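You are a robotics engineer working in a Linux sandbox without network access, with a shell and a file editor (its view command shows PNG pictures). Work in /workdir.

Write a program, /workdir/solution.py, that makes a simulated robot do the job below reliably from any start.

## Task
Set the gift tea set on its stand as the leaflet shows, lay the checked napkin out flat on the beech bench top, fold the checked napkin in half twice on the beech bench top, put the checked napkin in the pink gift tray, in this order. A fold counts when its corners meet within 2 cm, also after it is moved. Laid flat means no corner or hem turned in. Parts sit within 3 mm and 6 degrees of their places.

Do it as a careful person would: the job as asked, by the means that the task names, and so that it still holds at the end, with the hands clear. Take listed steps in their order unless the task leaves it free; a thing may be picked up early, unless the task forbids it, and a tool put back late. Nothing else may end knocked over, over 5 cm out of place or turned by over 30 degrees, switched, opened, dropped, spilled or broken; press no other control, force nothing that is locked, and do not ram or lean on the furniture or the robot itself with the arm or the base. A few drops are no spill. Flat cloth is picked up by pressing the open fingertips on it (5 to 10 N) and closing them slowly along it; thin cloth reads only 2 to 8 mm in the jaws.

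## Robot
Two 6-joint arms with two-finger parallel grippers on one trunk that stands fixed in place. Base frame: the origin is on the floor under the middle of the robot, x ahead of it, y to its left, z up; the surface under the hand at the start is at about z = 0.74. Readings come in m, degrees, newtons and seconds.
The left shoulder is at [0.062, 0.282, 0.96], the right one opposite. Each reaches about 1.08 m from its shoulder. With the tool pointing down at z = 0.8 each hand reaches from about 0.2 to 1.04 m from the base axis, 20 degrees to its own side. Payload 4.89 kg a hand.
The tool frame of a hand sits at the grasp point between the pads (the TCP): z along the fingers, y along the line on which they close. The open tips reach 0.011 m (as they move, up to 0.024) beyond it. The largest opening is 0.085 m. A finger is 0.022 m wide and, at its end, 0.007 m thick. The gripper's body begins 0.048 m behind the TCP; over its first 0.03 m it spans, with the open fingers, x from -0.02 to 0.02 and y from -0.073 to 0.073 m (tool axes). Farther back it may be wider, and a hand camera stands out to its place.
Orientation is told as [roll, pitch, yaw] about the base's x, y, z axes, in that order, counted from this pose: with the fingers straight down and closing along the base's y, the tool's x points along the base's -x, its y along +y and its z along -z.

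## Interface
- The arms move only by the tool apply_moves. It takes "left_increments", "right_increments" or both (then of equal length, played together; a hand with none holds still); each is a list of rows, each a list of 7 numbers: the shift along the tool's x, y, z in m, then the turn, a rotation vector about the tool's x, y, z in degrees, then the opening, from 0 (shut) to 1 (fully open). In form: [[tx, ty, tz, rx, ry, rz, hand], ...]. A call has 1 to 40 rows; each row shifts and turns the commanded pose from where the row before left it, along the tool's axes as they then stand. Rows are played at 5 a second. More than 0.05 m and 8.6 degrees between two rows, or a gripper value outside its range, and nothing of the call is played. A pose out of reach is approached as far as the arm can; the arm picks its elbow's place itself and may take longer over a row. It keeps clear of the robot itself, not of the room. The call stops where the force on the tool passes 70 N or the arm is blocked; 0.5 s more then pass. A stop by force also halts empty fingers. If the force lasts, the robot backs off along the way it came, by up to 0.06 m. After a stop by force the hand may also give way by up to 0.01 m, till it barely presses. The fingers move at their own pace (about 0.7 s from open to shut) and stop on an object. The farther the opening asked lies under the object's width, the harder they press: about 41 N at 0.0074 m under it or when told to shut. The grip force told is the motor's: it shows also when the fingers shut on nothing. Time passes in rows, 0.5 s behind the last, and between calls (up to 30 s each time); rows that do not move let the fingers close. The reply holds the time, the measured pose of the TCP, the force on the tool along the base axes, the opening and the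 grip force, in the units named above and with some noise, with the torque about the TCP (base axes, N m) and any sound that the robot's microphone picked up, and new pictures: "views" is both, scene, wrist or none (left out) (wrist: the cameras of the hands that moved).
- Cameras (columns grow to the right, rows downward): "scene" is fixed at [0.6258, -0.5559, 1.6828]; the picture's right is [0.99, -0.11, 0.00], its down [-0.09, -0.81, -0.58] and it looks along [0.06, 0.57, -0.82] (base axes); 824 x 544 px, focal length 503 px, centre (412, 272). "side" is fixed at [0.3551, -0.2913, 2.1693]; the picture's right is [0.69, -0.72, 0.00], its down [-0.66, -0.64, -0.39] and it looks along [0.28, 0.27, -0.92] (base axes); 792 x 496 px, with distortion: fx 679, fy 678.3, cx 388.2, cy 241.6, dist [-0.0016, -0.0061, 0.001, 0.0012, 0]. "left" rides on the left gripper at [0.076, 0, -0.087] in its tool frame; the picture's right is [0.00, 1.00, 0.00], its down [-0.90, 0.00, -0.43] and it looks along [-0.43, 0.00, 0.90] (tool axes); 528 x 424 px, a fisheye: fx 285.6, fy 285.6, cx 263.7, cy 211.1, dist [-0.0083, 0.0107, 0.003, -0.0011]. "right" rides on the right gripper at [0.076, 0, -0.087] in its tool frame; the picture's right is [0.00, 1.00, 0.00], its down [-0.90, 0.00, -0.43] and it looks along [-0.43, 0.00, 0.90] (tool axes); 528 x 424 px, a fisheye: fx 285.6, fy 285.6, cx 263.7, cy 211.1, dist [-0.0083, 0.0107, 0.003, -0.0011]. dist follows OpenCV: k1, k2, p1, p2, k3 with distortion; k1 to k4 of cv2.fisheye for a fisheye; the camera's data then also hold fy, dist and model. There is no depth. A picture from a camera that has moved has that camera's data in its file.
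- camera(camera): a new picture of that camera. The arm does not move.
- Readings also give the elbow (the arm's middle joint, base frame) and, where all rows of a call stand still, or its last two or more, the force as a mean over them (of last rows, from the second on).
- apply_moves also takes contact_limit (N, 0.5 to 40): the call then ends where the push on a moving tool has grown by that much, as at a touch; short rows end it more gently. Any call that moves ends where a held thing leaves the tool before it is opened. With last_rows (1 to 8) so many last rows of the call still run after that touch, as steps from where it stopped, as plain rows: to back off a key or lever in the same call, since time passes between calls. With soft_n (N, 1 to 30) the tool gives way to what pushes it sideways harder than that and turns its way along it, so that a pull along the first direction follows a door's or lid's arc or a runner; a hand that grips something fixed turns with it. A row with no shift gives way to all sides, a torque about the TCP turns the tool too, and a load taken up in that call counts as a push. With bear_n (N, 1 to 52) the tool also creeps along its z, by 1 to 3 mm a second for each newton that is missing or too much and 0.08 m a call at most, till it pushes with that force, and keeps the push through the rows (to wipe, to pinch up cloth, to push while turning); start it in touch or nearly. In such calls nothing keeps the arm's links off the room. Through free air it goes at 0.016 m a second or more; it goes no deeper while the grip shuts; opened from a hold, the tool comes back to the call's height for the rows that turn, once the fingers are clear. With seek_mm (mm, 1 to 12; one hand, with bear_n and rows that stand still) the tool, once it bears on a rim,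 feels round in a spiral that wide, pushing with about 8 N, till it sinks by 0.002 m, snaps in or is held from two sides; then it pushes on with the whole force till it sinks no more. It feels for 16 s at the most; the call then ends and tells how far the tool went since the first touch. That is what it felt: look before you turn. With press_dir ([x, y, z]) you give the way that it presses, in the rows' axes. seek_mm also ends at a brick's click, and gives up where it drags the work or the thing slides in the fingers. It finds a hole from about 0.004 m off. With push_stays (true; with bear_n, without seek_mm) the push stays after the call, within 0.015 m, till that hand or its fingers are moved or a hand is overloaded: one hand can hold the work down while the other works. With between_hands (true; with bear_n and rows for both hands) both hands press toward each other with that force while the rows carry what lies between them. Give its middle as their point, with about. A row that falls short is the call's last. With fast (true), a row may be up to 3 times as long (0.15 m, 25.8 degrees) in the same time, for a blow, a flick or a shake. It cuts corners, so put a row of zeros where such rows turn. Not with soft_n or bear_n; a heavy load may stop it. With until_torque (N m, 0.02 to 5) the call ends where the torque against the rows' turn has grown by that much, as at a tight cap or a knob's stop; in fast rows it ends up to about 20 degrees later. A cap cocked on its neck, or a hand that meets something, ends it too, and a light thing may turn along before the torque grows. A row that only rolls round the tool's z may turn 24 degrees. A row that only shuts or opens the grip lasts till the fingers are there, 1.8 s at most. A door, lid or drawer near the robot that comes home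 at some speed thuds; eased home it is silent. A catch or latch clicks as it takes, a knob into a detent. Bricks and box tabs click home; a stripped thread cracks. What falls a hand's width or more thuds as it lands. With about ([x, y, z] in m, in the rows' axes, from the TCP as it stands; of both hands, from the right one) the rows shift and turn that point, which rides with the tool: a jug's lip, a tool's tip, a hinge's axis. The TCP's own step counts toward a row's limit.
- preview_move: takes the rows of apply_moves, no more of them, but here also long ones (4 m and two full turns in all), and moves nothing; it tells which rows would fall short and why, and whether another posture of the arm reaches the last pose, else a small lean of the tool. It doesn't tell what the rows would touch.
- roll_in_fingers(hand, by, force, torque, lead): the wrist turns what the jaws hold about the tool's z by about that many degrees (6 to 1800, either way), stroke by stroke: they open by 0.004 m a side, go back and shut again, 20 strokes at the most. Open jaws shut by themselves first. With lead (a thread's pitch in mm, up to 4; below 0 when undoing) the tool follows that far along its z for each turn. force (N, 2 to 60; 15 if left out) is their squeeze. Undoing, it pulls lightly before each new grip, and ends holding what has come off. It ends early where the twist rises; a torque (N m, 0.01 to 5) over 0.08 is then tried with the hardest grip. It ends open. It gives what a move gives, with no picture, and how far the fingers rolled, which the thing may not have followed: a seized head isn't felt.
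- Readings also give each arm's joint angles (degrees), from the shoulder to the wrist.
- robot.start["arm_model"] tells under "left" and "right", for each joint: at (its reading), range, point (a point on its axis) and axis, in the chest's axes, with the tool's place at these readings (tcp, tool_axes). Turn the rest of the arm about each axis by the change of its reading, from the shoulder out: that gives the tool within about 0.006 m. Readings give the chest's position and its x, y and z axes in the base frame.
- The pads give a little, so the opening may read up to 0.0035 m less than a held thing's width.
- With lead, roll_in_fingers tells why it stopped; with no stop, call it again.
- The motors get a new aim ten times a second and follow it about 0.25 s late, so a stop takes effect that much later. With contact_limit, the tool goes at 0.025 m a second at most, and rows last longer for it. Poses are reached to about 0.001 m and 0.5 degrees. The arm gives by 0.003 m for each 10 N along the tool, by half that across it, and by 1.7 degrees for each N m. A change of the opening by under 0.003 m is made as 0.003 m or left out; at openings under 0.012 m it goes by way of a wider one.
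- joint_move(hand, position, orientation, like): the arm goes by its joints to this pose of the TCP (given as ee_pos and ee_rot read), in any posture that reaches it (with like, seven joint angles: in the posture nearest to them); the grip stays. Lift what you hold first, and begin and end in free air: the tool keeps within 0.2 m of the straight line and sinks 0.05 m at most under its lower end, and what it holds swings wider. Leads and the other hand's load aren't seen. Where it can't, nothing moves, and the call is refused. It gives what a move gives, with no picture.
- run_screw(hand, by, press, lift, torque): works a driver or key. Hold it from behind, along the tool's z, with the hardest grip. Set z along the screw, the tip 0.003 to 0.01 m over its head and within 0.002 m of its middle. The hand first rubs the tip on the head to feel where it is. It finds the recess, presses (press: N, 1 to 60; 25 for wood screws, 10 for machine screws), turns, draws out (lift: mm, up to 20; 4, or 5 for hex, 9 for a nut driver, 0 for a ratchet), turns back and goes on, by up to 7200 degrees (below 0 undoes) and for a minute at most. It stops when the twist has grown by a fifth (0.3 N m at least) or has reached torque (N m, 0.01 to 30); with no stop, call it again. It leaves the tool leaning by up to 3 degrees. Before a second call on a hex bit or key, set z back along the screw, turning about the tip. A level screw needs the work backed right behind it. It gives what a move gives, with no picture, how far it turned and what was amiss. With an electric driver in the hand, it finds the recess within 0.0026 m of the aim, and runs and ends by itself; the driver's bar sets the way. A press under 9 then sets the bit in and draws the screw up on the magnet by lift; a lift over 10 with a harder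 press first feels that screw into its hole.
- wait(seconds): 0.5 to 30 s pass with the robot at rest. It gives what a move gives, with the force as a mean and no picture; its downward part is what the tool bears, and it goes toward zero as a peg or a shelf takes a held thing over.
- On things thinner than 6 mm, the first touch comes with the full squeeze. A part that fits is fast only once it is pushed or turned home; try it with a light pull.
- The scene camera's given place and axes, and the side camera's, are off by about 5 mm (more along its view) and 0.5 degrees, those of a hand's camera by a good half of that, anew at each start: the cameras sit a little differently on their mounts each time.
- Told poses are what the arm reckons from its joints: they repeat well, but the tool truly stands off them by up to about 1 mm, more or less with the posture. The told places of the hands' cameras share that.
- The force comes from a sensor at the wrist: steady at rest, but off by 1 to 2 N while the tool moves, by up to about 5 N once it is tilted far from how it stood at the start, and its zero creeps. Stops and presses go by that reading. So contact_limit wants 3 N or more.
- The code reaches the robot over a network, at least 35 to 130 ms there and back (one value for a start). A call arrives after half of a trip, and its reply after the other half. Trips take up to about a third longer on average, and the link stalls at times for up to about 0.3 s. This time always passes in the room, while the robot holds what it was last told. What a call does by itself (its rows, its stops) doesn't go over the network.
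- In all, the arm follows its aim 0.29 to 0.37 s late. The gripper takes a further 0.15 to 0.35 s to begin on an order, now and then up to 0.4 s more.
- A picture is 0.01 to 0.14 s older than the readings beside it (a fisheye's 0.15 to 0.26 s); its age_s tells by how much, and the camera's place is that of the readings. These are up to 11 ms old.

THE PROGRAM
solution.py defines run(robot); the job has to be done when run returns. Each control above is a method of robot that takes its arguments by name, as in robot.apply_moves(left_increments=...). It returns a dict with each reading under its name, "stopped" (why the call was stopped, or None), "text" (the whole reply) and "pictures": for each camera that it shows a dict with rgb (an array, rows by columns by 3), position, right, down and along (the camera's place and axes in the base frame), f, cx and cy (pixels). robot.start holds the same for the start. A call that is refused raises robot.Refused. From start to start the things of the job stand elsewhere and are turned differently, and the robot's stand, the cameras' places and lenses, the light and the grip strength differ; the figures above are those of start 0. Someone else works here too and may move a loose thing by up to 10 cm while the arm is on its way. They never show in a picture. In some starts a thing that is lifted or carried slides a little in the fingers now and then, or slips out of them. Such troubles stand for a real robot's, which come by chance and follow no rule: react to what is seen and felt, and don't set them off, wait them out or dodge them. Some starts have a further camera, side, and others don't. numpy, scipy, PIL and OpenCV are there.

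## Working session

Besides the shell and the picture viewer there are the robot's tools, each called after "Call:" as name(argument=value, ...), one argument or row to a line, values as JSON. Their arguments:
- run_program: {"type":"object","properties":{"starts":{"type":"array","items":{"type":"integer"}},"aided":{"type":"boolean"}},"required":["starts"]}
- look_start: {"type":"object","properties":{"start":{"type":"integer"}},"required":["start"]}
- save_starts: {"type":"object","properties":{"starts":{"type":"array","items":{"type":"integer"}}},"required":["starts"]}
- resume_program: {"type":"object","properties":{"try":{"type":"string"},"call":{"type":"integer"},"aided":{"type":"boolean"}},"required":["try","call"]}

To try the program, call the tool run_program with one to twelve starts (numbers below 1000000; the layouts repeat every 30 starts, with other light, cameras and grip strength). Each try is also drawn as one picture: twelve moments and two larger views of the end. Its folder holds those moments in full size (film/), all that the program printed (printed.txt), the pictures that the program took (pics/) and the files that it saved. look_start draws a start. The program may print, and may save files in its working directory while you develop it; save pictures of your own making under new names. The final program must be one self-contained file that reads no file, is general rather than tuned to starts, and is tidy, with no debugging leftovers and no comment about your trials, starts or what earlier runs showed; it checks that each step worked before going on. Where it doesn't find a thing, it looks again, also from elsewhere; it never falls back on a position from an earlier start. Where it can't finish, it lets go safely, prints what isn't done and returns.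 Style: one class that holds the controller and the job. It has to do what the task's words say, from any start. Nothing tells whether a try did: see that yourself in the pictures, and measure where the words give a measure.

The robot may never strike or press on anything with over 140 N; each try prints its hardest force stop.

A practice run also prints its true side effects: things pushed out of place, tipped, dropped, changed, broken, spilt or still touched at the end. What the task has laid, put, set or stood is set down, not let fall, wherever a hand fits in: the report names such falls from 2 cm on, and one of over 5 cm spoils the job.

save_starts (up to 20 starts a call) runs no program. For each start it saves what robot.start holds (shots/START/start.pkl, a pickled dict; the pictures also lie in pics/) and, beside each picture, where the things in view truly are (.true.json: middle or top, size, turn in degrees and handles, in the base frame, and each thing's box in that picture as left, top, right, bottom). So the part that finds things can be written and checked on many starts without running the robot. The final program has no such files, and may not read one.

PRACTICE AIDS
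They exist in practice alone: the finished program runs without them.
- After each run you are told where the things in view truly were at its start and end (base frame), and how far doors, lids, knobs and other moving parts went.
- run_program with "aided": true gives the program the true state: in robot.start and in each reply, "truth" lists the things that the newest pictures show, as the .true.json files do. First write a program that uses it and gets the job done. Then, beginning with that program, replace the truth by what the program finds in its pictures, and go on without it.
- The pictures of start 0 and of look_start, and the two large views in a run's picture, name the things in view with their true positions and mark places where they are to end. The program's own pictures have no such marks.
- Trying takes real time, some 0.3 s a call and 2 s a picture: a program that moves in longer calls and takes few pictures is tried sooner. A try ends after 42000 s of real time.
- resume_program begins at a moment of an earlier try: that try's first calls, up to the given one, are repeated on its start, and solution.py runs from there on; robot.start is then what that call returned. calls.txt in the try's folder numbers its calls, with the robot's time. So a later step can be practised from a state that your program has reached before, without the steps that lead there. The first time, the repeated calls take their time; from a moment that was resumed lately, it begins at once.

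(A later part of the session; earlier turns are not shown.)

```bash
cd /workdir && cat src/f_cloth.py
```

```text
    # ------------------------------------------------------------------ seeing the napkin

    def outline(self, pictures, middle, half, cell):
        """The napkin round middle as seen from above: its border in steps of 1 mm, anticlockwise; or None."""
        image, seen, places = self.plan_view(pictures, middle - half, middle + half, cell, BENCH + 0.002)
        on_bench = (places[..., 0] > self.front) & (places[..., 1] > self.right_edge)
        mask = self.cloth_mask(image, seen & on_bench, cell)
        if not mask.any():
            return None
        cells = cv2.findContours(mask.astype(np.uint8), cv2.RETR_EXTERNAL, cv2.CHAIN_APPROX_NONE)[0][0][:, 0, ::-1]
        border = gaussian_filter1d(places[cells[:, 0], cells[:, 1]], 0.0012 / cell, axis=0, mode="wrap")
        border = border if np.cross(border, np.roll(border, -1, 0))[:, 2].sum() > 0 else border[::-1]
        way = np.r_[0, np.cumsum(np.linalg.norm(np.diff(border, axis=0), axis=1))]
        border = np.column_stack([np.interp(np.arange(0, way[-1], 0.001), way, column) for column in border.T])
        seen[[0, -1]] = seen[:, [0, -1]] = False
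        (xx, xy), (_, yy) = (np.gradient(slope) for slope in np.gradient(tones(image, 0.002 / cell)[0]))
        weave = (xx - yy + 2j * xy) ** 2 / (np.hypot(xx - yy, 2 * xy) + 1e-9)
        inner = grown(mask, -0.005 / cell)
        return {"border": border, "area": mask.sum() * cell ** 2, "middle": level(places[mask].mean(0), BENCH),
                "cut": places[mask & grown(~seen & on_bench, 3)], "inner": places[inner], "weave": weave[inner],
                "hidden": places[~seen | ~on_bench][::3]}

    def see_napkin(self, hands=("right", "left"), distance=0.44, whole=True):
        """The napkin's outline, from further viewpoints until all of it is in the pictures."""
        pictures, target, view = [], self.napkin, None
        for attempt in range(4):
            if target is not None:
                picture = self.look(hands, target, distance if attempt == 0 else 0.34, tilts=(5, 18, 30, 42))
                pictures += [picture] if picture else []
                view = self.outline(pictures, self.napkin, 0.36, 0.00125)
            if view is None and whole:
                pictures = self.overview(0.04 * attempt)
                view = self.outline(pictures, np.array([0.65, 0.0, BENCH]), 0.6, 0.002)
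            if view is not None:
                self.napkin = view["middle"]
                if len(view["cut"]) < 10 or not whole:
                    break
                target = level(view["cut"][len(view["cut"]) // 2] + self.napkin, 2 * BENCH) / 2
        if view is None:
            raise Trouble("the napkin was not found")
        return view

    @staticmethod
    def line_through(points):
        middle = points.mean(0)
        direction = np.linalg.svd(points - middle, full_matrices=False)[2][0]
        return middle, direction * np.sign(direction @ (points[-1] - points[0]))

    @staticmethod
    def crossing(a, b):
        return a[0] + a[1] * np.cross(b[0] - a[0], b[1])[2] / np.cross(a[1], b[1])[2]

    @staticmethod
    def along_checks(view, point, direction):
        """1 if the checks round the point run along the direction, -1 if they run slantwise to it."""
        weave = view["weave"][np.linalg.norm(view["inner"] - point, axis=1) < 0.02]
        return (weave.sum() * (direction[0] - 1j * direction[1]) ** 4).real / (np.abs(weave).sum() + 1e-9)

    def corners(self, view):
        """Corners of the napkin that lie free: right angles of the border whose legs follow the checks."""
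        border, found = view["border"], []
        for near, far in ((5, 26), (15, 42)):
            legs = [np.roll(border, -s * far, 0) - np.roll(border, -s * near, 0) for s in (1, -1)]
            opening = np.degrees(np.arctan2(np.cross(*legs)[:, 2], (legs[0] * legs[1]).sum(1)))
            crooked = 2 * (far - near) - 1000 * sum(np.linalg.norm(leg, axis=1) for leg in legs)
            chord = np.linalg.norm(np.roll(border, near, 0) - np.roll(border, -near, 0), axis=1)
            cost = np.abs(opening - 90) / 20 + crooked / 1.5
            candidates = np.flatnonzero(cost < 1.3)
            for i in candidates[np.argsort(cost[candidates] + 0.3 * chord[candidates] / (0.001 * near))]:
                lines = [self.line_through(border[(i + s * np.arange(near, far)) % len(border)]) for s in (1, -1)]
                point, inward = self.crossing(*lines), unit(lines[0][1] + lines[1][1])
                if any(np.linalg.norm(point - corner["point"]) < 0.025 for corner in found):
                    continue
                aligned = -self.along_checks(view, point + 0.027 * inward, inward)
                around = border[(i + np.arange(-20, 21)) % len(border)]
                tip = around[(around @ inward).argmin()]
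                hidden = len(view["hidden"]) and np.linalg.norm(view["hidden"] - tip, axis=1).min() < 0.012
                if aligned > 0.25 and not hidden:
                    found.append({"point": point, "tip": tip, "inward": inward, "hems": [line[1] for line in lines], "index": i,
                                  "quality": aligned - 0.3 * cost[i] - 20 * np.linalg.norm(point - tip)})
        return sorted(found, key=lambda corner: -corner["quality"])

    def quadrangle(self, view):
        """The four-sided figure that the border follows: its corners, how much each lacks, and the deepest bay."""
        border = view["border"]
        middle, yaw, sides = rectangle(border)
        lines, stretches = [], []
        for k in range(4):
            out, along = heading(yaw + 90 * k), heading(yaw + 90 * k + 90)
            depth, offset = sides[k % 2] / 2 - (border - middle) @ out, (border - middle) @ along
            stretch = (np.abs(offset) < sides[1 - k % 2] / 2 - 0.035) & (depth < min(sides) / 2)
            if stretch.sum() < 40:
                return None
            points = border[stretch][np.argsort(offset[stretch])]
            keep = np.ones(len(points), bool)
            for _ in range(3):
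                line = self.line_through(points[keep])
                inside = (points - line[0]) @ np.cross(UP, line[1])
                keep = inside <= max(0.002, np.median(inside))
            lines.append(line)
            stretches.append(np.column_stack([points, inside]))
        points = np.array([self.crossing(a, b) for a, b in zip(lines, lines[1:] + lines[:1])])
        lack, stretches = np.linalg.norm(border - points[:, None], axis=-1).min(1), np.vstack(stretches)
        apart = (np.linalg.norm(stretches[:, None, :3] - points, axis=-1) > 0.015 + 1.6 * lack).all(1)
        return {"points": points, "lack": lack, "bay": stretches[apart, 3].max(initial=0.0),
                "sides": np.linalg.norm(np.roll(points, -1, 0) - points, axis=1)}

    def spots(self, view):
        """Where the napkin can be pinched: its corners, then other points at which the border sticks out."""
        border, spots = view["border"], self.corners(view)
        ahead, behind = np.roll(border, -18, 0) - border, np.roll(border, 18, 0) - border
        sharpness = np.cross(ahead, behind)[:, 2] / 0.018 ** 2
        for i in np.argsort(-sharpness):
            if sharpness[i] > -0.1 and all(np.linalg.norm(border[i] - spot["tip"]) > 0.04 for spot in spots):
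                spots.append({"point": border[i], "tip": border[i], "inward": unit(np.cross(UP, ahead[i] - behind[i])),
                              "hems": [unit(ahead[i]), unit(behind[i])], "index": i, "quality": 0.3 * sharpness[i] - 1})
        return spots

    def hem_pairs(self, view, spots):
        """Pairs of spots, anticlockwise, with the border's length between them; those most likely joined by a hem first."""
        border, pairs = view["border"], []
        hemlike = [self.along_checks(view, point, unit(ahead - behind))
                   for point, ahead, behind in zip(border[::10], np.roll(border, -6, 0)[::10], np.roll(border, 6, 0)[::10])]
        for a, b in itertools.permutations(spots, 2):
            steps = (b["index"] - a["index"]) % len(border)
            if 0.15 < np.linalg.norm(a["point"] - b["point"]) < 0.315 and steps < 400:
                passed = sum(25 < (spot["index"] - a["index"]) % len(border) < steps - 25 for spot in spots if spot["quality"] > -0.4)
                rank = a["quality"] + b["quality"] - 0.009 * max(0, abs(steps - 290) - 10) - 0.3 * passed
                rank += 0.7 * np.take(hemlike, a["index"] // 10 + np.arange(2, steps // 10 - 1), mode="wrap").mean()
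                pairs.append((rank, a, b, steps / 1000))
        return sorted(pairs, key=lambda pair: -pair[0])

    # ------------------------------------------------------------------ handling the napkin

    def pinch_poses(self, spot, axes, gather=GATHER):
        """Poses above the spot, with the fingers down astride the napkin's border, and with them shut."""
        half = gather / 2 + 0.003
        down = self.touching(level(spot["tip"] + (gather - half) * spot["inward"], BENCH + 0.004), axes, 2 * half / JAWS)
        return (down[0] + 0.08 * UP, axes), down, (down[0] + 0.7 * half * spot["inward"], axes)

    def pinch_ways(self, hand, spot, leans=(0, 20, -20)):
        """Tool axes with which that hand can pinch there."""
        sides = [s * np.cross(UP, spot["inward"]) for s in (1, -1)]
        ways = [tool(side, side, lean) for lean in leans for side in sides]
        return [axes for axes in ways if all(reach(hand, *pose) for pose in self.pinch_poses(spot, axes))
                and self.clear({hand: self.pinch_poses(spot, axes)[1]}, 0.5)]

    def pinch(self, grips, gather=GATHER, exact=False):
        """Pinches the napkin (hand -> spot, axes); the inner finger stays where it is set down.

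        Unless the spots are exact, they are corrected by a look from close by."""
        self.travel({hand: self.pinch_poses(*grip, gather)[0] for hand, grip in grips.items()},
                    (gather + 0.006) / JAWS, BENCH + 0.08)
        poses = {}
        for hand, (spot, axes) in grips.items():
            view = self.outline([self.shoot(hand)], spot["tip"], 0.07, 0.0007)
            offsets = view["border"] - spot["tip"] if view else np.ones((1, 3))
            offsets = offsets[np.linalg.norm(offsets, axis=1) < 0.025]
            outermost = offsets @ spot["inward"] + 0.4 * np.abs(offsets @ np.cross(UP, spot["inward"]))
            if len(offsets) < 10 or np.linalg.norm(offsets[outermost.argmin()]) > 0.022:
                raise Trouble("the napkin is not where it was seen")
            self.log('offset',hand,offsets[outermost.argmin()])
            poses[hand] = self.pinch_poses({**spot, "tip": spot["tip"] + offsets[outermost.argmin()] * (not exact)}, axes, gather)
        self.move({hand: [self.to(down[0] + 0.02 * UP), self.to(*down, rows=2)] for hand, (_, down, _) in poses.items()}, 0.03)
        self.gather({hand: shut[0] - down[0] for hand, (_, down, shut) in poses.items()}, 4)

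    def gather(self, shifts, rows):
        """Presses the open fingertips on the cloth and closes them along it, while each hand moves by its shift."""
        self.move({hand: [self.to(rows=4), self.to(self.pose(hand)[0] + shift, opening=0.12, rows=rows), self.to(opening=0)]
                   for hand, shift in shifts.items()}, bear_n=7)
        self.move({hand: [self.to(self.pose(hand)[0] + 0.015 * UP, rows=2)] for hand in shifts})
        self.log('pinched',{h:self.width(h) for h in shifts})
        if not all(self.holding(hand) for hand in shifts):
            raise Trouble("a pinch came up empty")

    def follow(self, stations, step=0.03):
        self.move({hand: [self.to(*station[hand]) for station in stations] for hand in stations[0]}, step)

    @staticmethod
    def release(station):
        """Stations by which leaning hands lift the upper finger off the cloth and draw the lower one out from under it."""
        return [{hand: (p + 0.015 * np.sign(axes[2, 1]) * axes[:, 1] - back * unit(level(axes[:, 2])) + up * UP, axes)
                 for hand, (p, axes) in station.items()} for back, up in ((0, 0), (0.045, 0.003), (0.045, 0.045))]

    def let_go(self, station, retreat):
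        """Opens the hands that stand at the station, and withdraws them to the retreat."""
        opened, out, raised = self.release(station)
        self.move({hand: [self.to(level(station[hand][0], opened[hand][0][2]), opening=0.1), self.to(*opened[hand], 0.35, 2),
                          self.to(rows=3), self.to(*out[hand], rows=4), self.to(*raised[hand], rows=2), self.to(*retreat[hand])]
                   for hand in station})

    def put_down(self):
        """Brings whatever cloth the hands still hold back onto the bench and lets go of it there."""
        holders = [hand for hand in SIDE if self.holding(hand)]
        with contextlib.suppress(Trouble):
            if holders and max(self.pose(hand)[0][2] for hand in holders) > BENCH + 0.07:
                if len(holders) == 1:
                    self.go(OTHER[holders[0]], self.to(opening=0.4), self.to(rows=3))
                    self.park(OTHER[holders[0]])
                self.napkin = np.array([self.front + 0.2, self.lane, BENCH])
                places = {hand: self.napkin + [0.1, 0.1 * SIDE[hand] * (len(holders) - 1), 0.035] for hand in holders}
                self.move({hand: [self.to(level(places[hand], BENCH + 0.22), tool(self.pose(hand)[1][:, 0])),
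                                  self.to(places[hand])] for hand in holders}, 0.03)
        for hand in SIDE:
            with contextlib.suppress(Trouble):
                if self.opening[hand] < 0.3 or self.pose(hand)[0][2] < BENCH + 0.06:
                    self.go(hand, self.to(self.pose(hand)[0] + 0.01 * UP), self.to(opening=max(0.4, self.opening[hand])),
                            self.to(rows=3), self.to(self.pose(hand)[0] + 0.06 * UP, rows=3))

    def spread_stations(self, sides, gap, style):
        """Stations of both hands as they hang the napkin before the bench's edge and draw it onto the top."""
        hang_bearing, hang_lean, diagonal, lean = style

        def station(x, z, share):
            poses = {}
            for hand, side in sides.items():
                s, roll = SIDE[hand], diagonal * share
                axes = tool(side * heading(s * (90 + roll)), heading(s * (hang_bearing + share * (diagonal - hang_bearing))),
                            hang_lean + share * (lean - hang_lean))
                poses[hand] = self.touching(np.array([self.front + x, self.lane + s * gap / 2, BENCH + z]), axes)
            return poses

        return [station(*step) for step in ((0.12, 0.31, 0), (-0.05, 0.31, 0), (-0.05, 0.2, 0), (0.03, 0.17, 0), (0.14, 0.1, 0.3),
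                                            (0.24, 0.035, 0.75), (0.305, 0.008, 1), (0.325, 0.005, 1))]

    def plan_spread(self, grips, hems):
        """How to spread the napkin from these pinches, with the hems that lead from each to the other; or None."""
        sides = {hand: -np.sign(grips[hand][1][:, 0] @ hems[hand]) for hand in SIDE}
        poses = {hand: self.pinch_poses(*grip)[2] for hand, grip in grips.items()}
        tips = {hand: p + TIP * axes[:, 2] for hand, (p, axes) in poses.items()}
        across, middle = level(tips["left"] - tips["right"]), (tips["left"] + tips["right"]) / 2
        gap = min(np.linalg.norm(across), 0.22)
        middle = np.array([np.clip(middle[0], self.front + 0.12, self.front + 0.3), self.lane - 0.02, BENCH + 0.22])
        rise = [{hand: (p + 0.04 * UP, axes) for hand, (p, axes) in poses.items()}, {}]
        for hand, side in sides.items():
            out = SIDE[hand] * unit(across)
            rise[1][hand] = self.touching(middle + out * gap / 2, tool(side * out, out, 20))
        if not self.free(poses) or not self.carriable(rise):
            return None
        for end, hang in itertools.product(((45, 45), (30, 42), (45, 32), (15, 35), (60, 35)), ((90, 30), (45, 35), (10, 30))):
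            stations = self.spread_stations(sides, 0.25, hang + end)
            if self.clear(stations[-1]) and self.carriable(rise[1:] + stations + self.release(stations[-1]) + stations[4:5]):
                return sides, rise, hang + end, gap
        return None

    def spread(self, sides, rise, style, gap):
        """With the napkin in both hands: pulls it straight between them and lays it out."""
        self.follow(rise + self.spread_stations(sides, gap, style)[:1], 0.04)
        pulls = []
        for gap in (gap, *np.arange(gap + 0.01, 0.272, 0.008)):
            self.follow(self.spread_stations(sides, gap, style)[:1])
            self.move({hand: [self.to(rows=4)] for hand in SIDE})
            pulls.append((self.force("right") - self.force("left"))[1] / 2)
            if pulls[-1] - np.median(pulls) > 1.0:
                break
        self.log('gap',gap,np.array(pulls),style,sides)
        stations = self.spread_stations(sides, gap - 0.004, style)
        self.follow(stations[1:3], 0.035)
        self.follow(stations[3:], 0.025)
        self.let_go(stations[-1], stations[4])
        self.napkin = np.array([self.front + 0.2, self.lane, BENCH])

    def spread_by_pair(self, pairs, crosswise):
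        """Spreads the napkin from the ends of a hem that lies straight. False if there is none in reach.

        A hem that lies across the bench is preferred if crosswise, else one that runs away from the robot."""
        choices = []
        for rank, a, b, length in pairs:
            if np.linalg.norm(a["point"] - b["point"]) > max(0.88 * length, 0.22) and rank > pairs[0][0] - 0.9:
                for ends in (((a, 0), (b, 1)), ((b, 1), (a, 0))):
                    across = unit(ends[0][0]["point"] - ends[1][0]["point"])[1]
                    bonus = 0.15 * (ends[0][0] is a) + (0.2 if crosswise else -0.8) * abs(across) + 0.1 * across
                    choices += [(rank + bonus, dict(zip(SIDE, ends)))] * int(across > -0.4)
        for rank, ends in sorted(choices, key=lambda choice: -choice[0])[:10]:
            for both in itertools.product(*(self.pinch_ways(hand, ends[hand][0]) for hand in SIDE)):
                grips = {hand: (ends[hand][0], axes) for hand, axes in zip(SIDE, both)}
                plan = self.plan_spread(grips, {hand: spot["hems"][leg] for hand, (spot, leg) in ends.items()})
                if plan:
                    self.log('pair',rank,[(c['tip'],round(c['quality'],2)) for c,_ in ends.values()])
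                    self.pinch(grips)
                    self.spread(*plan)
                    return True
        return False

    def draw_out(self, leads, view):
        """The right hand draws the napkin along the bench by one of these corners (spot, hem) and keeps hold of it."""
        self.park("left")
        for (spot, hem), x, bearing in itertools.product(leads, (0.17, 0.24), (90, 60, 120)):
            goal = np.array([self.front + x, max(self.lane - 0.15, self.right_edge + 0.12), BENCH])
            twist = Rotation.from_rotvec(swing(hem, heading(bearing))).as_matrix()
            moved = {"tip": goal, "inward": twist @ spot["inward"]}
            taut = np.linalg.norm(view["border"] - goal, axis=1).max() > 0.31
            path = [(0.12, 0.06)] if taut else [(0.27, 0.25), (0.27, 0.38), (0.2, 0.24), (0.09, 0.09)]
            for axes in self.pinch_ways("right", spot):
                above, _, shut = self.pinch_poses(spot, axes)
                end = tool(twist @ axes[:, 0])
                stations = [(shut[0] + 0.05 * UP, axes), *(self.touching(goal + [0, y, z], end) for y, z in path),
                            (self.pinch_poses(moved, end)[2][0] + 0.012 * UP, end)]
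                stations = [{"right": pose} for pose in stations]
                if self.carriable(stations) and self.route({"right": above}, BENCH + 0.08):
                    self.log('draw',spot['tip'],spot['quality'],taut,bearing)
                    self.pinch({"right": (spot, axes)})
                    self.follow(stations, 0.03)
                    self.napkin = goal + [0, 0.17, 0]
                    return (moved, end), twist @ hem
        raise Trouble("the napkin is out of reach")

    def spread_by_second(self, grip, hem):
        """With one corner in the right hand: the left takes the corner that trails behind it, and both spread the napkin."""
        held, choices = grip[0]["tip"] + GATHER * grip[0]["inward"], []
        for spot in self.spots(self.see_napkin(["left"], 0.38, whole=False)):
            chord = level(held - spot["point"])
            leg = min(spot["hems"], key=lambda leg: angle(leg, chord))
            if 0.17 < np.linalg.norm(chord) < 0.31:
                choices.append((spot["quality"] - 10 * abs(np.linalg.norm(chord) - 0.27) - angle(leg, chord) / 60, spot, leg))
        for rank, spot, leg in sorted(choices, key=lambda choice: -choice[0])[:4]:
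            for axes in self.pinch_ways("left", spot):
                plan = self.plan_spread({"left": (spot, axes), "right": grip}, {"left": leg, "right": hem})
                if plan and self.route({"left": self.pinch_poses(spot, axes)[0]}, BENCH + 0.08):
                    self.log('second',rank,spot['tip'],spot['quality'])
                    self.pinch({"left": (spot, axes)})
                    self.spread(*plan)
                    return
        raise Trouble("no second corner is in reach")

    def settle(self, corner, inward, turned=0.0):
        """Strokes a curled corner outward with the open fingers, then bends its crease back with half a pinch."""
        opening, ways = 0.034 / JAWS, []
        for hand, side, lean in itertools.product(SIDE, (1, -1), (0, 20, -20)):
            axes = tool(side * np.cross(UP, inward), np.cross(UP, inward), lean)
            poses = [self.touching(level(corner + (0.017 + d) * inward, BENCH + z), axes, opening)
                     for d, z in ((0.03 + 2 * turned, 0.04), (0.03 + 2 * turned, 0.005), (0.01, 0.005))]
            if all(reach(hand, *pose) for pose in poses) and self.clear({hand: poses[2]}, opening):
                ways.append((self.effort(hand, poses[0]) + 5 * abs(lean), hand, poses))
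        if not ways:
            raise Trouble("a corner of the napkin is out of reach")
        _, hand, poses = min(ways, key=lambda way: way[0])
        self.travel({hand: poses[0]}, opening, BENCH + 0.05)
        self.go(hand, self.to(*poses[1], rows=3), self.to(*poses[2]), step=0.008)
        self.go(hand, self.to(rows=5), self.to(self.pose(hand)[0] + 0.0055 * inward, opening=opening - 0.011 / JAWS, rows=2),
                self.to(rows=3), bear_n=7)
        self.go(hand, self.to(self.pose(hand)[0] + 0.04 * UP, rows=4))

    def settle_corners(self, shape, which):
        points = shape["points"]
        for i in which:
            self.settle(points[i], self.corner_of(points, i)["inward"], min(shape["lack"][i], 0.04))

    @staticmethod
    def corner_of(points, i):
        return {"tip": points[i], "inward": unit(unit(points[i - 1] - points[i]) + unit(points[(i + 1) % 4] - points[i]))}

    def lay_out(self, attempts=16):
        """Gets the napkin to lie flat, and returns its four corners."""
        strokes, stalled, best, lack = 0, 0, 0.0, 1.0
        for attempt in range(attempts):
            try:
                view = self.see_napkin()
                shape, slack = self.quadrangle(view), 0.0005 * attempt
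                self.log('area',round(view['area']/0.09,3),shape and (shape['lack'],round(shape['bay'],4),shape['sides']))
                if (shape and shape["bay"] < 0.008 + slack and np.abs(shape["sides"] - NAPKIN).max() < 0.011 + slack
                        and shape["lack"].max() < 0.042):
                    curled = shape["lack"] > 0.014 + slack * (strokes > 1)
                    if strokes == 0:
                        curled |= shape["points"][:, 0] > shape["points"][:, 0].mean()
                    if not curled.any():
                        return shape["points"]
                    if strokes == 0 or strokes < 3 and shape["lack"].max() < max(0.022, lack - 0.005):
                        strokes, lack = strokes + 1, shape["lack"].max()
                        self.settle_corners(shape, np.flatnonzero(curled))
                        continue
                strokes, stalled, best = 0, 0 if view["area"] > best else stalled + 1, max(best, 1.1 * view["area"])
                spots, crumpled = self.spots(view), view["area"] < 0.06
                pairs = self.hem_pairs(view, spots)
                likely = [pair for pair in pairs if not crumpled or pair[0] > 0.1 + 0.5 * stalled]
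                if not self.spread_by_pair(likely, crumpled or stalled % 2 == 0):
                    leads = [min((a, a["hems"][0]), (b, b["hems"][1]), key=lambda lead: lead[0]["tip"][1]) for rank, a, b, _ in pairs[:3] if rank > -0.3]
                    leads += [(spot, hem) for spot in spots for hem in spot["hems"]]
                    self.spread_by_second(*self.draw_out(leads[stalled % 4:], view))
            except Trouble as trouble:
                self.log('TROUBLE',trouble,self.reading['stopped'],self.reading['text'][-200:])
                self.put_down()
        raise Trouble("the napkin could not be laid flat")

    def make_room(self):
        """Chooses the strip of bench for the napkin and slides the tray out of it."""
        ends = [place[0][1] - np.abs(turn(UP, place[1])[1, :2]) @ size[:2] for place, size in ((self.stand, STAND), (self.board, BOARD))]
        self.lane = min(ends[0] - 0.235, ends[1] - 0.22, 0.0)
        self.slide_tray(np.array([self.front + 0.565, self.right_edge + 0.135, BENCH]), 0.0)
```

```bash
cd /workdir && cat src/g_fold.py; echo ------------; cat dev/x5.py
```

```text
    # ------------------------------------------------------------------ folding the napkin

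    def fold_arc(self, hand, spot, axes, target, end):
        """Poses that carry a pinched corner over in an arc; the part in the fingers unrolls onto the target."""
        a, b = spot["tip"] + GATHER * spot["inward"], self.landing(target)
        arc = np.radians(np.linspace(0, 180, 9)[1:])
        turned = between(hand, self.pinch_poses(spot, axes)[2], self.touching(b, end), np.minimum(arc / 2.7, 1))
        return [self.touching(level(a + (b - a) * (1 - np.cos(t)) / 2, BENCH + 0.008 + 0.32 * np.linalg.norm(b - a) * np.sin(t)), pose[1])
                for t, pose in zip(arc, turned)]

    @staticmethod
    def landing(target):
        return level(target["tip"] + 0.032 * target["inward"] + 0.005 * target["back"], BENCH + 0.008)

    def landing_ways(self, hand, target, outer):
        """Costs and poses of a hand that leans out over the target corner with that finger (1 or -1) below."""
        out = -target["inward"]
        ways = [(2 * (45 - lean) + abs(tilt), self.touching(self.landing(target), turn(out, tilt) @ tool(outer * np.cross(UP, out), out, lean)))
                for lean in (45, 32, 20) for tilt in (0, 15, -15, 30, -30)]
        return [(cost, pose) for cost, pose in ways
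                if all(reach(hand, *station[hand]) and self.clear(station) for station in [{hand: pose}, *self.release({hand: pose})])]

    def plan_first_fold(self, points):
        """Cost, grips and stations that carry the first two corners over onto the opposite ones; or None."""
        moves = [(self.corner_of(points, a), {**self.corner_of(points, b), "back": unit(points[a] - points[b])}) for a, b in ((0, 3), (1, 2))]
        plans = []
        for order, fingers in itertools.product((moves, moves[::-1]), itertools.product((1, -1), repeat=2)):
            starts, ends = [], []
            for hand, (spot, target), finger in zip(SIDE, order, fingers):
                starts.append([(angle(axes[:, 2], -UP), self.pinch_poses(spot, axes)[1])
                               for axes in self.pinch_ways(hand, spot, (0, 15, -15, 30, -30)) if finger * axes[:, 1] @ spot["inward"] > 0])
                ends.append(self.landing_ways(hand, target, finger))
            pairs = [sorted(((a[0] + b[0], {"left": a[1], "right": b[1]}) for a, b in itertools.product(*ways)), key=lambda pair: pair[0])
                     for ways in (starts, ends)]
            pairs = [(pair for pair in pairs[0] if self.free(pair[1])),
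                     (pair for pair in pairs[1] if all(map(self.free, [pair[1], *self.release(pair[1])])))]
            pairs = [list(itertools.islice(ways, 5)) for ways in pairs]
            plans += [(a[0] + b[0], order, a[1], b[1]) for a, b in itertools.product(*pairs)]
        for cost, order, start, end in sorted(plans, key=lambda plan: plan[0]):
            grips = {hand: (spot, start[hand][1]) for hand, (spot, _) in zip(SIDE, order)}
            arcs = [self.fold_arc(hand, *grips[hand], target, end[hand][1]) for hand, (_, target) in zip(SIDE, order)]
            stations = [dict(zip(SIDE, pair)) for pair in zip(*arcs)]
            if (all(abs(turns(hand, start[hand], end[hand])[1]) < 150 for hand in SIDE)
                    and self.carriable([start, *stations, *self.release(stations[-1]), stations[3]])):
                return cost, grips, stations
        return None

    def see_folded(self, spine, least, most):
        """The folded napkin's figure, the edge that faces spine first; its sides must lie between these lengths."""
        shape = self.quadrangle(self.see_napkin())
        if shape:
            first = np.argmax((shape["points"] + np.roll(shape["points"], -1, 0)) @ spine)
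            shape.update({key: np.roll(shape[key], -first, 0) for key in ("points", "lack", "sides")})
        self.log('folded',shape and (shape['sides'],shape['lack'],round(shape['bay'],4)))
        if not shape or (shape["sides"] < np.tile(least, 2)).any() or (shape["sides"] > np.tile(most, 2)).any():
            raise Trouble("the napkin's edges do not meet")
        return shape

    def fold_first(self, points):
        """Folds the flat napkin in half by two of its corners, and returns the way the fold faces."""
        options = []
        for corners in (np.roll(points, -edge, 0) for edge in range(4)):
            halved = np.vstack([(corners[:2] + corners[:1:-1]) / 2, corners[2:]])
            plan = self.plan_first_fold(corners)
            after = plan and self.plan_second_fold(halved)
            self.log('option',plan and plan[0],after and after[0])
            options += [(plan[0] + after[0] + 40 * unit(corners[0] - corners[3])[0], *plan[1:], halved)] if after else []
        if not options:
            raise Trouble("the arms do not reach for the folds")
        _, grips, stations, halved = min(options, key=lambda option: option[0])
        self.pinch(grips, exact=True)
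        self.follow(stations, 0.02)
        self.let_go(stations[-1], stations[3])
        self.nap('released')
        self.napkin, spine = halved.mean(0), unit(halved[0] - halved[3])
        self.settle_corners(self.see_folded(spine, (0.27, 0.125), (0.33, 0.17)), (2, 3))
        self.nap('settled')
        return spine

    def abreast(self, grips, y, steps):
        """Stations for these pinches (hand -> point, axes), carried side by side along y.

        Each step holds x from the bench's edge, the height, and the share of the way and the turn that is done."""
        across, middle = grips["left"][0] - grips["right"][0], (grips["left"][0] + grips["right"][0]) / 2
        stations = []
        for x, z, share in steps:
            twist = turn(UP, share * ((270 - bearing_of(across)) % 360 - 180))
            place = level(middle + share * (np.array([self.front + x, y, 0]) - middle), BENCH + z)
            stations.append({hand: self.touching(place + SIDE[hand] * twist @ across / 2, twist @ axes) for hand, (_, axes) in grips.items()})
        return stations

    @staticmethod
    def astride(spots, leans=(12, 22, 30)):
        """Costs and grips (hand -> point, axes) of hands that lean apart and close across the line between two spots."""
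        line, options = unit(spots[1] - spots[0]), []
        for hands, leans, sides in itertools.product((("left", "right"), ("right", "left")), itertools.product(leans, repeat=2),
                                                     itertools.product((1, -1), repeat=2)):
            grips = {hand: (spot, tool(side * out, out, lean)) for hand, spot, out, lean, side in zip(hands, spots, (-line, line), leans, sides)}
            twist = angle(grips["left"][0] - grips["right"][0], heading(90))
            options += [(max(leans) + 0.3 * sum(leans) + 0.1 * twist, grips)] * int(twist < 125)
        return sorted(options, key=lambda option: option[0])

    def lay_down(self, stations):
        """Draws the held fold through the stations, opens the hands with the rear fingers staying, and lifts them off."""
        self.follow(stations, 0.012)
        self.move({hand: [self.to(p + [0.012, 0, 0], opening=0.03 / JAWS, rows=3), self.to(rows=3),
                          self.to(p + [0.012, 0, 0.07], rows=4)] for hand, (p, _) in stations[-1].items()})
        self.napkin = level(sum(p for p, _ in stations[-1].values()) / 2 - [0.05, 0, 0], BENCH)

    def plan_second_fold(self, points):
        """Cost and poses of hands astride the line that halves the once folded napkin, and the stations that lift it
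        by that line and draw it, doubled, over the bench's edge onto the top; or None.

        The half that will lie below is left a little longer, as it takes the outer way round the fingers."""
        a, b, c, d = points
        line = unit(c + d - a - b)
        for cost, grips in self.astride(((a + b) / 2 + 0.02 * line, (c + d) / 2 - 0.045 * line)):
            below = np.cross(unit(grips["left"][0] - grips["right"][0]), UP)
            grips = {hand: (spot - 0.004 * below, axes) for hand, (spot, axes) in grips.items()}
            down = {hand: self.touching(level(spot, BENCH + 0.005), axes, RIDGE / JAWS) for hand, (spot, axes) in grips.items()}
            for y in self.lane + np.array([0.05, 0.08, 0.11, 0.02]) if self.free(down) and self.clear(down, RIDGE / JAWS) else ():
                stations = self.abreast(grips, y, [
                    (0, 0.11, 0), *((0.02, 0.17, share) for share in (0.2, 0.4, 0.6, 0.8, 1)), (-0.04, 0.17, 1), (-0.035, 0.12, 1),
                    (0.01, 0.085, 1), (0.08, 0.045, 1), (0.13, 0.015, 1), (0.15, 0.008, 1)])
                if all(map(self.clear, stations)) and self.carriable([down, *stations]):
                    return cost, down, stations
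        return None

    def lies_at(self, points, pictures):
        """Whether the pictures show the napkin still lying between these corners."""
        image, seen, places = self.plan_view(pictures, points.min(0), points.max(0), 0.002)
        inside = np.min([(places - a) @ unit(np.cross(UP, b - a)) for a, b in zip(points, np.roll(points, -1, 0))], 0)
        bare = grown(seen & (inside > 0.015) & (tones(image)[0] < 0.2), -1)
        self.log('wrong',bare.sum())
        return bare.sum() < 100

    def gather_at(self, points, poses, opening, shift):
        """Sets the open hands down at these poses, if the napkin still lies between the points, and gathers it."""
        self.travel({hand: (p + 0.07 * UP, axes) for hand, (p, axes) in poses.items()}, opening, BENCH + 0.07)
        if not self.lies_at(points, [self.shoot(hand) for hand in SIDE]):
            raise Trouble("the napkin is not where it was seen")
        self.move({hand: [self.to(p + 0.02 * UP), self.to(p, rows=2)] for hand, (p, _) in poses.items()}, 0.03)
        self.gather({hand: shift for hand in SIDE}, round(8 * opening))

    def fold_second(self, points):
        """Pinches a ridge across the once folded napkin, lifts it by that and lays it down doubled."""
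        plan = self.plan_second_fold(points)
        if plan is None:
            raise Trouble("the arms do not reach for the second fold")
        _, down, stations = plan
        self.gather_at(points, down, RIDGE / JAWS, np.zeros(3))
        self.nap('pinched')
        self.follow(stations[:7], 0.025)
        self.nap('hanging')
        self.lay_down(stations[7:])

    def fetch_tray(self, points):
        """Slides the tray round to just beyond the folded napkin with these corners."""
        beyond = np.array([points[:, 0].max() + TRAY[0] + 0.02, self.lane + 0.05, BENCH])
        self.park("left")
        self.slide_tray(beyond, 0.0, via=[np.array([beyond[0], self.tray[0][1], BENCH])])

    def load_tray(self, points):
        """Pinches the folded napkin's far edge, the fold, and draws it low over the tray's wall and into the tray."""
        along, inward = unit(points[1] - points[0]), unit(np.cross(UP, points[1] - points[0]))
        opening, middle = (GATHER + 0.01) / JAWS, (points[0] + points[1]) / 2 + GATHER * inward
        wall = self.tray[0][0] - TRAY[0] - self.front
        for _, grips in self.astride((middle - 0.043 * along, middle + 0.043 * along)):
            down = {hand: self.touching(level(spot - opening * JAWS / 2 * inward, BENCH + 0.006), axes, opening) for hand, (spot, axes) in grips.items()}
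            stations = self.abreast(grips, self.tray[0][1], ((0, 0.04, 0), (wall, 0.042, 1), (wall + 0.1, 0.035, 1), (wall + 0.145, 0.016, 1), (wall + 0.16, 0.012, 1)))
            if self.free(down) and self.carriable([down, *stations]) and all(self.clear(station, tray=False) for station in stations):
                self.gather_at(points, down, opening, 0.35 * opening * JAWS * inward)
                self.nap('pinched')
                return self.lay_down(stations)
        raise Trouble("the arms do not reach from the napkin to the tray")
------------
class Dev(Dev):
    def rel(j,label,P):
        j.note(j.robot.camera(camera='scene')); nap=j.seen_truth.get('checked napkin')
        if not nap: return
        n=nap[0]; C=np.array(n['own_corners']); u=unit(P[2]-P[1]); v=unit(P[0]-P[1]); out=[]
        for k,o in enumerate(C):
            q=P[1] if np.linalg.norm(o-P[1])<np.linalg.norm(o-P[2]) else P[2]
            out.append('%s(%d,%d,%d)'%('AB'[q is not P[1] and not (q==P[1]).all()],1000*(o-q)@u,1000*(o-q)@v,1000*o[2]-740))
        D=sorted(round(1000*np.linalg.norm(a-b)) for a,b in itertools.combinations(C,2))
        j.log('REL',label,' '.join(out),[d for d in D if d<100],'top',round(1000*n['top_z']-740),[round(j.width(h)*1000,1) for h in SIDE])
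    def plan2(j,P,V):
        # P[0] spine end, P[1] stack, moved onto P[3], P[2]
        t,g=V['t'],V['g']; opening=g/JAWS
        edges=[(P[0],P[1]),(P[3],P[2])]
        S,T=([a+V['m'][0]*unit(b-a),b-V['m'][1]*unit(b-a)] for a,b in edges)
        inward=unit(T[0]+T[1]-S[0]-S[1]); twist=Rotation.from_rotvec(swing(S[1]-S[0],T[1]-T[0])).as_matrix()
        best=[]
        for cost,grips in j.astride([s+(t+g)*inward for s in S],V.get('leans',(0,8,15,22,30))):
            down={h:j.touching(level(p-g/2*inward,BENCH+0.005),A,opening) for h,(p,A) in grips.items()}
            if not (j.free(down) and j.clear(down,opening)): continue
            for lean in V.get('lean',(45,32,20)):
                st=[]
                for a in np.radians(np.linspace(0,180,9)[1:]):
                    s={}
                    for h,(p,A) in grips.items():
                        k=int(np.linalg.norm(p-S[1])<np.linalg.norm(p-S[0])); b=T[k]-(t+g+V['short'])*inward
                        f=min(a/2.7,1)
                        s[h]=j.touching(level(p+(b-p)*(1-np.cos(a))/2,BENCH+0.009+0.32*np.linalg.norm(b-p)*np.sin(a)),turn(np.cross(UP,inward),lean*f)@A)
                    st.append(s)
                way=[down,*st,*j.release(st[-1]),st[3]]
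                if all(map(j.clear,way)) and j.carriable(way):
                    best.append((cost+(45-lean),lean,down,st,inward,[round(angle(A[:,2],-UP)) for _,A in grips.values()])); break
            if len(best)>3: break
        return min(best,key=lambda b:b[0],default=None)
    def fold2(j,P,V):
        cost,lean,down,st,inward,leans=j.plan2(P,V); j.log('REL plan',V,lean,leans)
        j.rel('before',P); op=V['g']/JAWS
        j.travel({h:(p+0.03*UP,A) for h,(p,A) in down.items()},op,BENCH+0.07)
        j.move({h:[j.to(p,rows=3)] for h,(p,_) in down.items()},0.03)
        j.gather({h:0.35*V['g']*inward for h in SIDE},V.get('rows',4)); j.rel('pinched',P)
        j.follow(st[:4],0.02); j.rel('half',P); j.follow(st[4:],0.02); j.rel('landed',P)
        j.let_go(st[-1],st[3]); j.rel('released',P)
        j.napkin=(P[2]+P[3])/2-0.07*inward
        return inward
    def splay(j,edge,out,V):
        """edge: point on the target edge; inner finger stays, outer sweeps"""
        ways=[]; w=V.get('w',0.07); base=edge-V.get('base',0.08)*out
        for hand,side in itertools.product(SIDE,(1,-1)):
            A=tool(side*np.cross(UP,out),-out,V.get('tilt',2))
            poses=[j.touching(level(base+o/2*out,BENCH+0.006),A,o/JAWS) for o in np.linspace(0.004,w,8)]
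            if all(reach(hand,*p) for p in poses): ways.append((j.effort(hand,poses[0]),hand,poses))
        _,hand,poses=min(ways,key=lambda w:w[0]); ops=np.linspace(0.004,w,8)/JAWS
        j.travel({hand:(poses[0][0]+0.03*UP,poses[0][1])},ops[0]+0.02,BENCH+0.05)
        j.go(hand,j.to(*poses[0],rows=3)); j.go(hand,j.to(rows=5),bear_n=V.get('force',4)); d=j.pose(hand)[0]-poses[0][0]
        j.go(hand,*(j.to(p+d,opening=o,rows=V.get('srows',1)) for (p,_),o in zip(poses[1:],ops[1:])),j.to(rows=2),bear_n=V.get('force',4))
        j.go(hand,j.to(j.pose(hand)[0]+0.04*UP,rows=4))
    def peek(j,c): j.look(['right','left'],c,0.24,tilts=(25,15,35))
def main(j):
    j.tag='cloth'; V=VARIANT
    P=j.see_folded(heading(180),(0.27,0.125),(0.33,0.17))['points']; P=np.roll(P,-1,0)
    inward=j.fold2(P,V); line=unit(P[3]-P[2])
    for v in V.get('at',(0.018,0.125)):
        j.splay(P[2]+v*line,inward,V); j.rel('splayed',P); j.peek(j.napkin)
```

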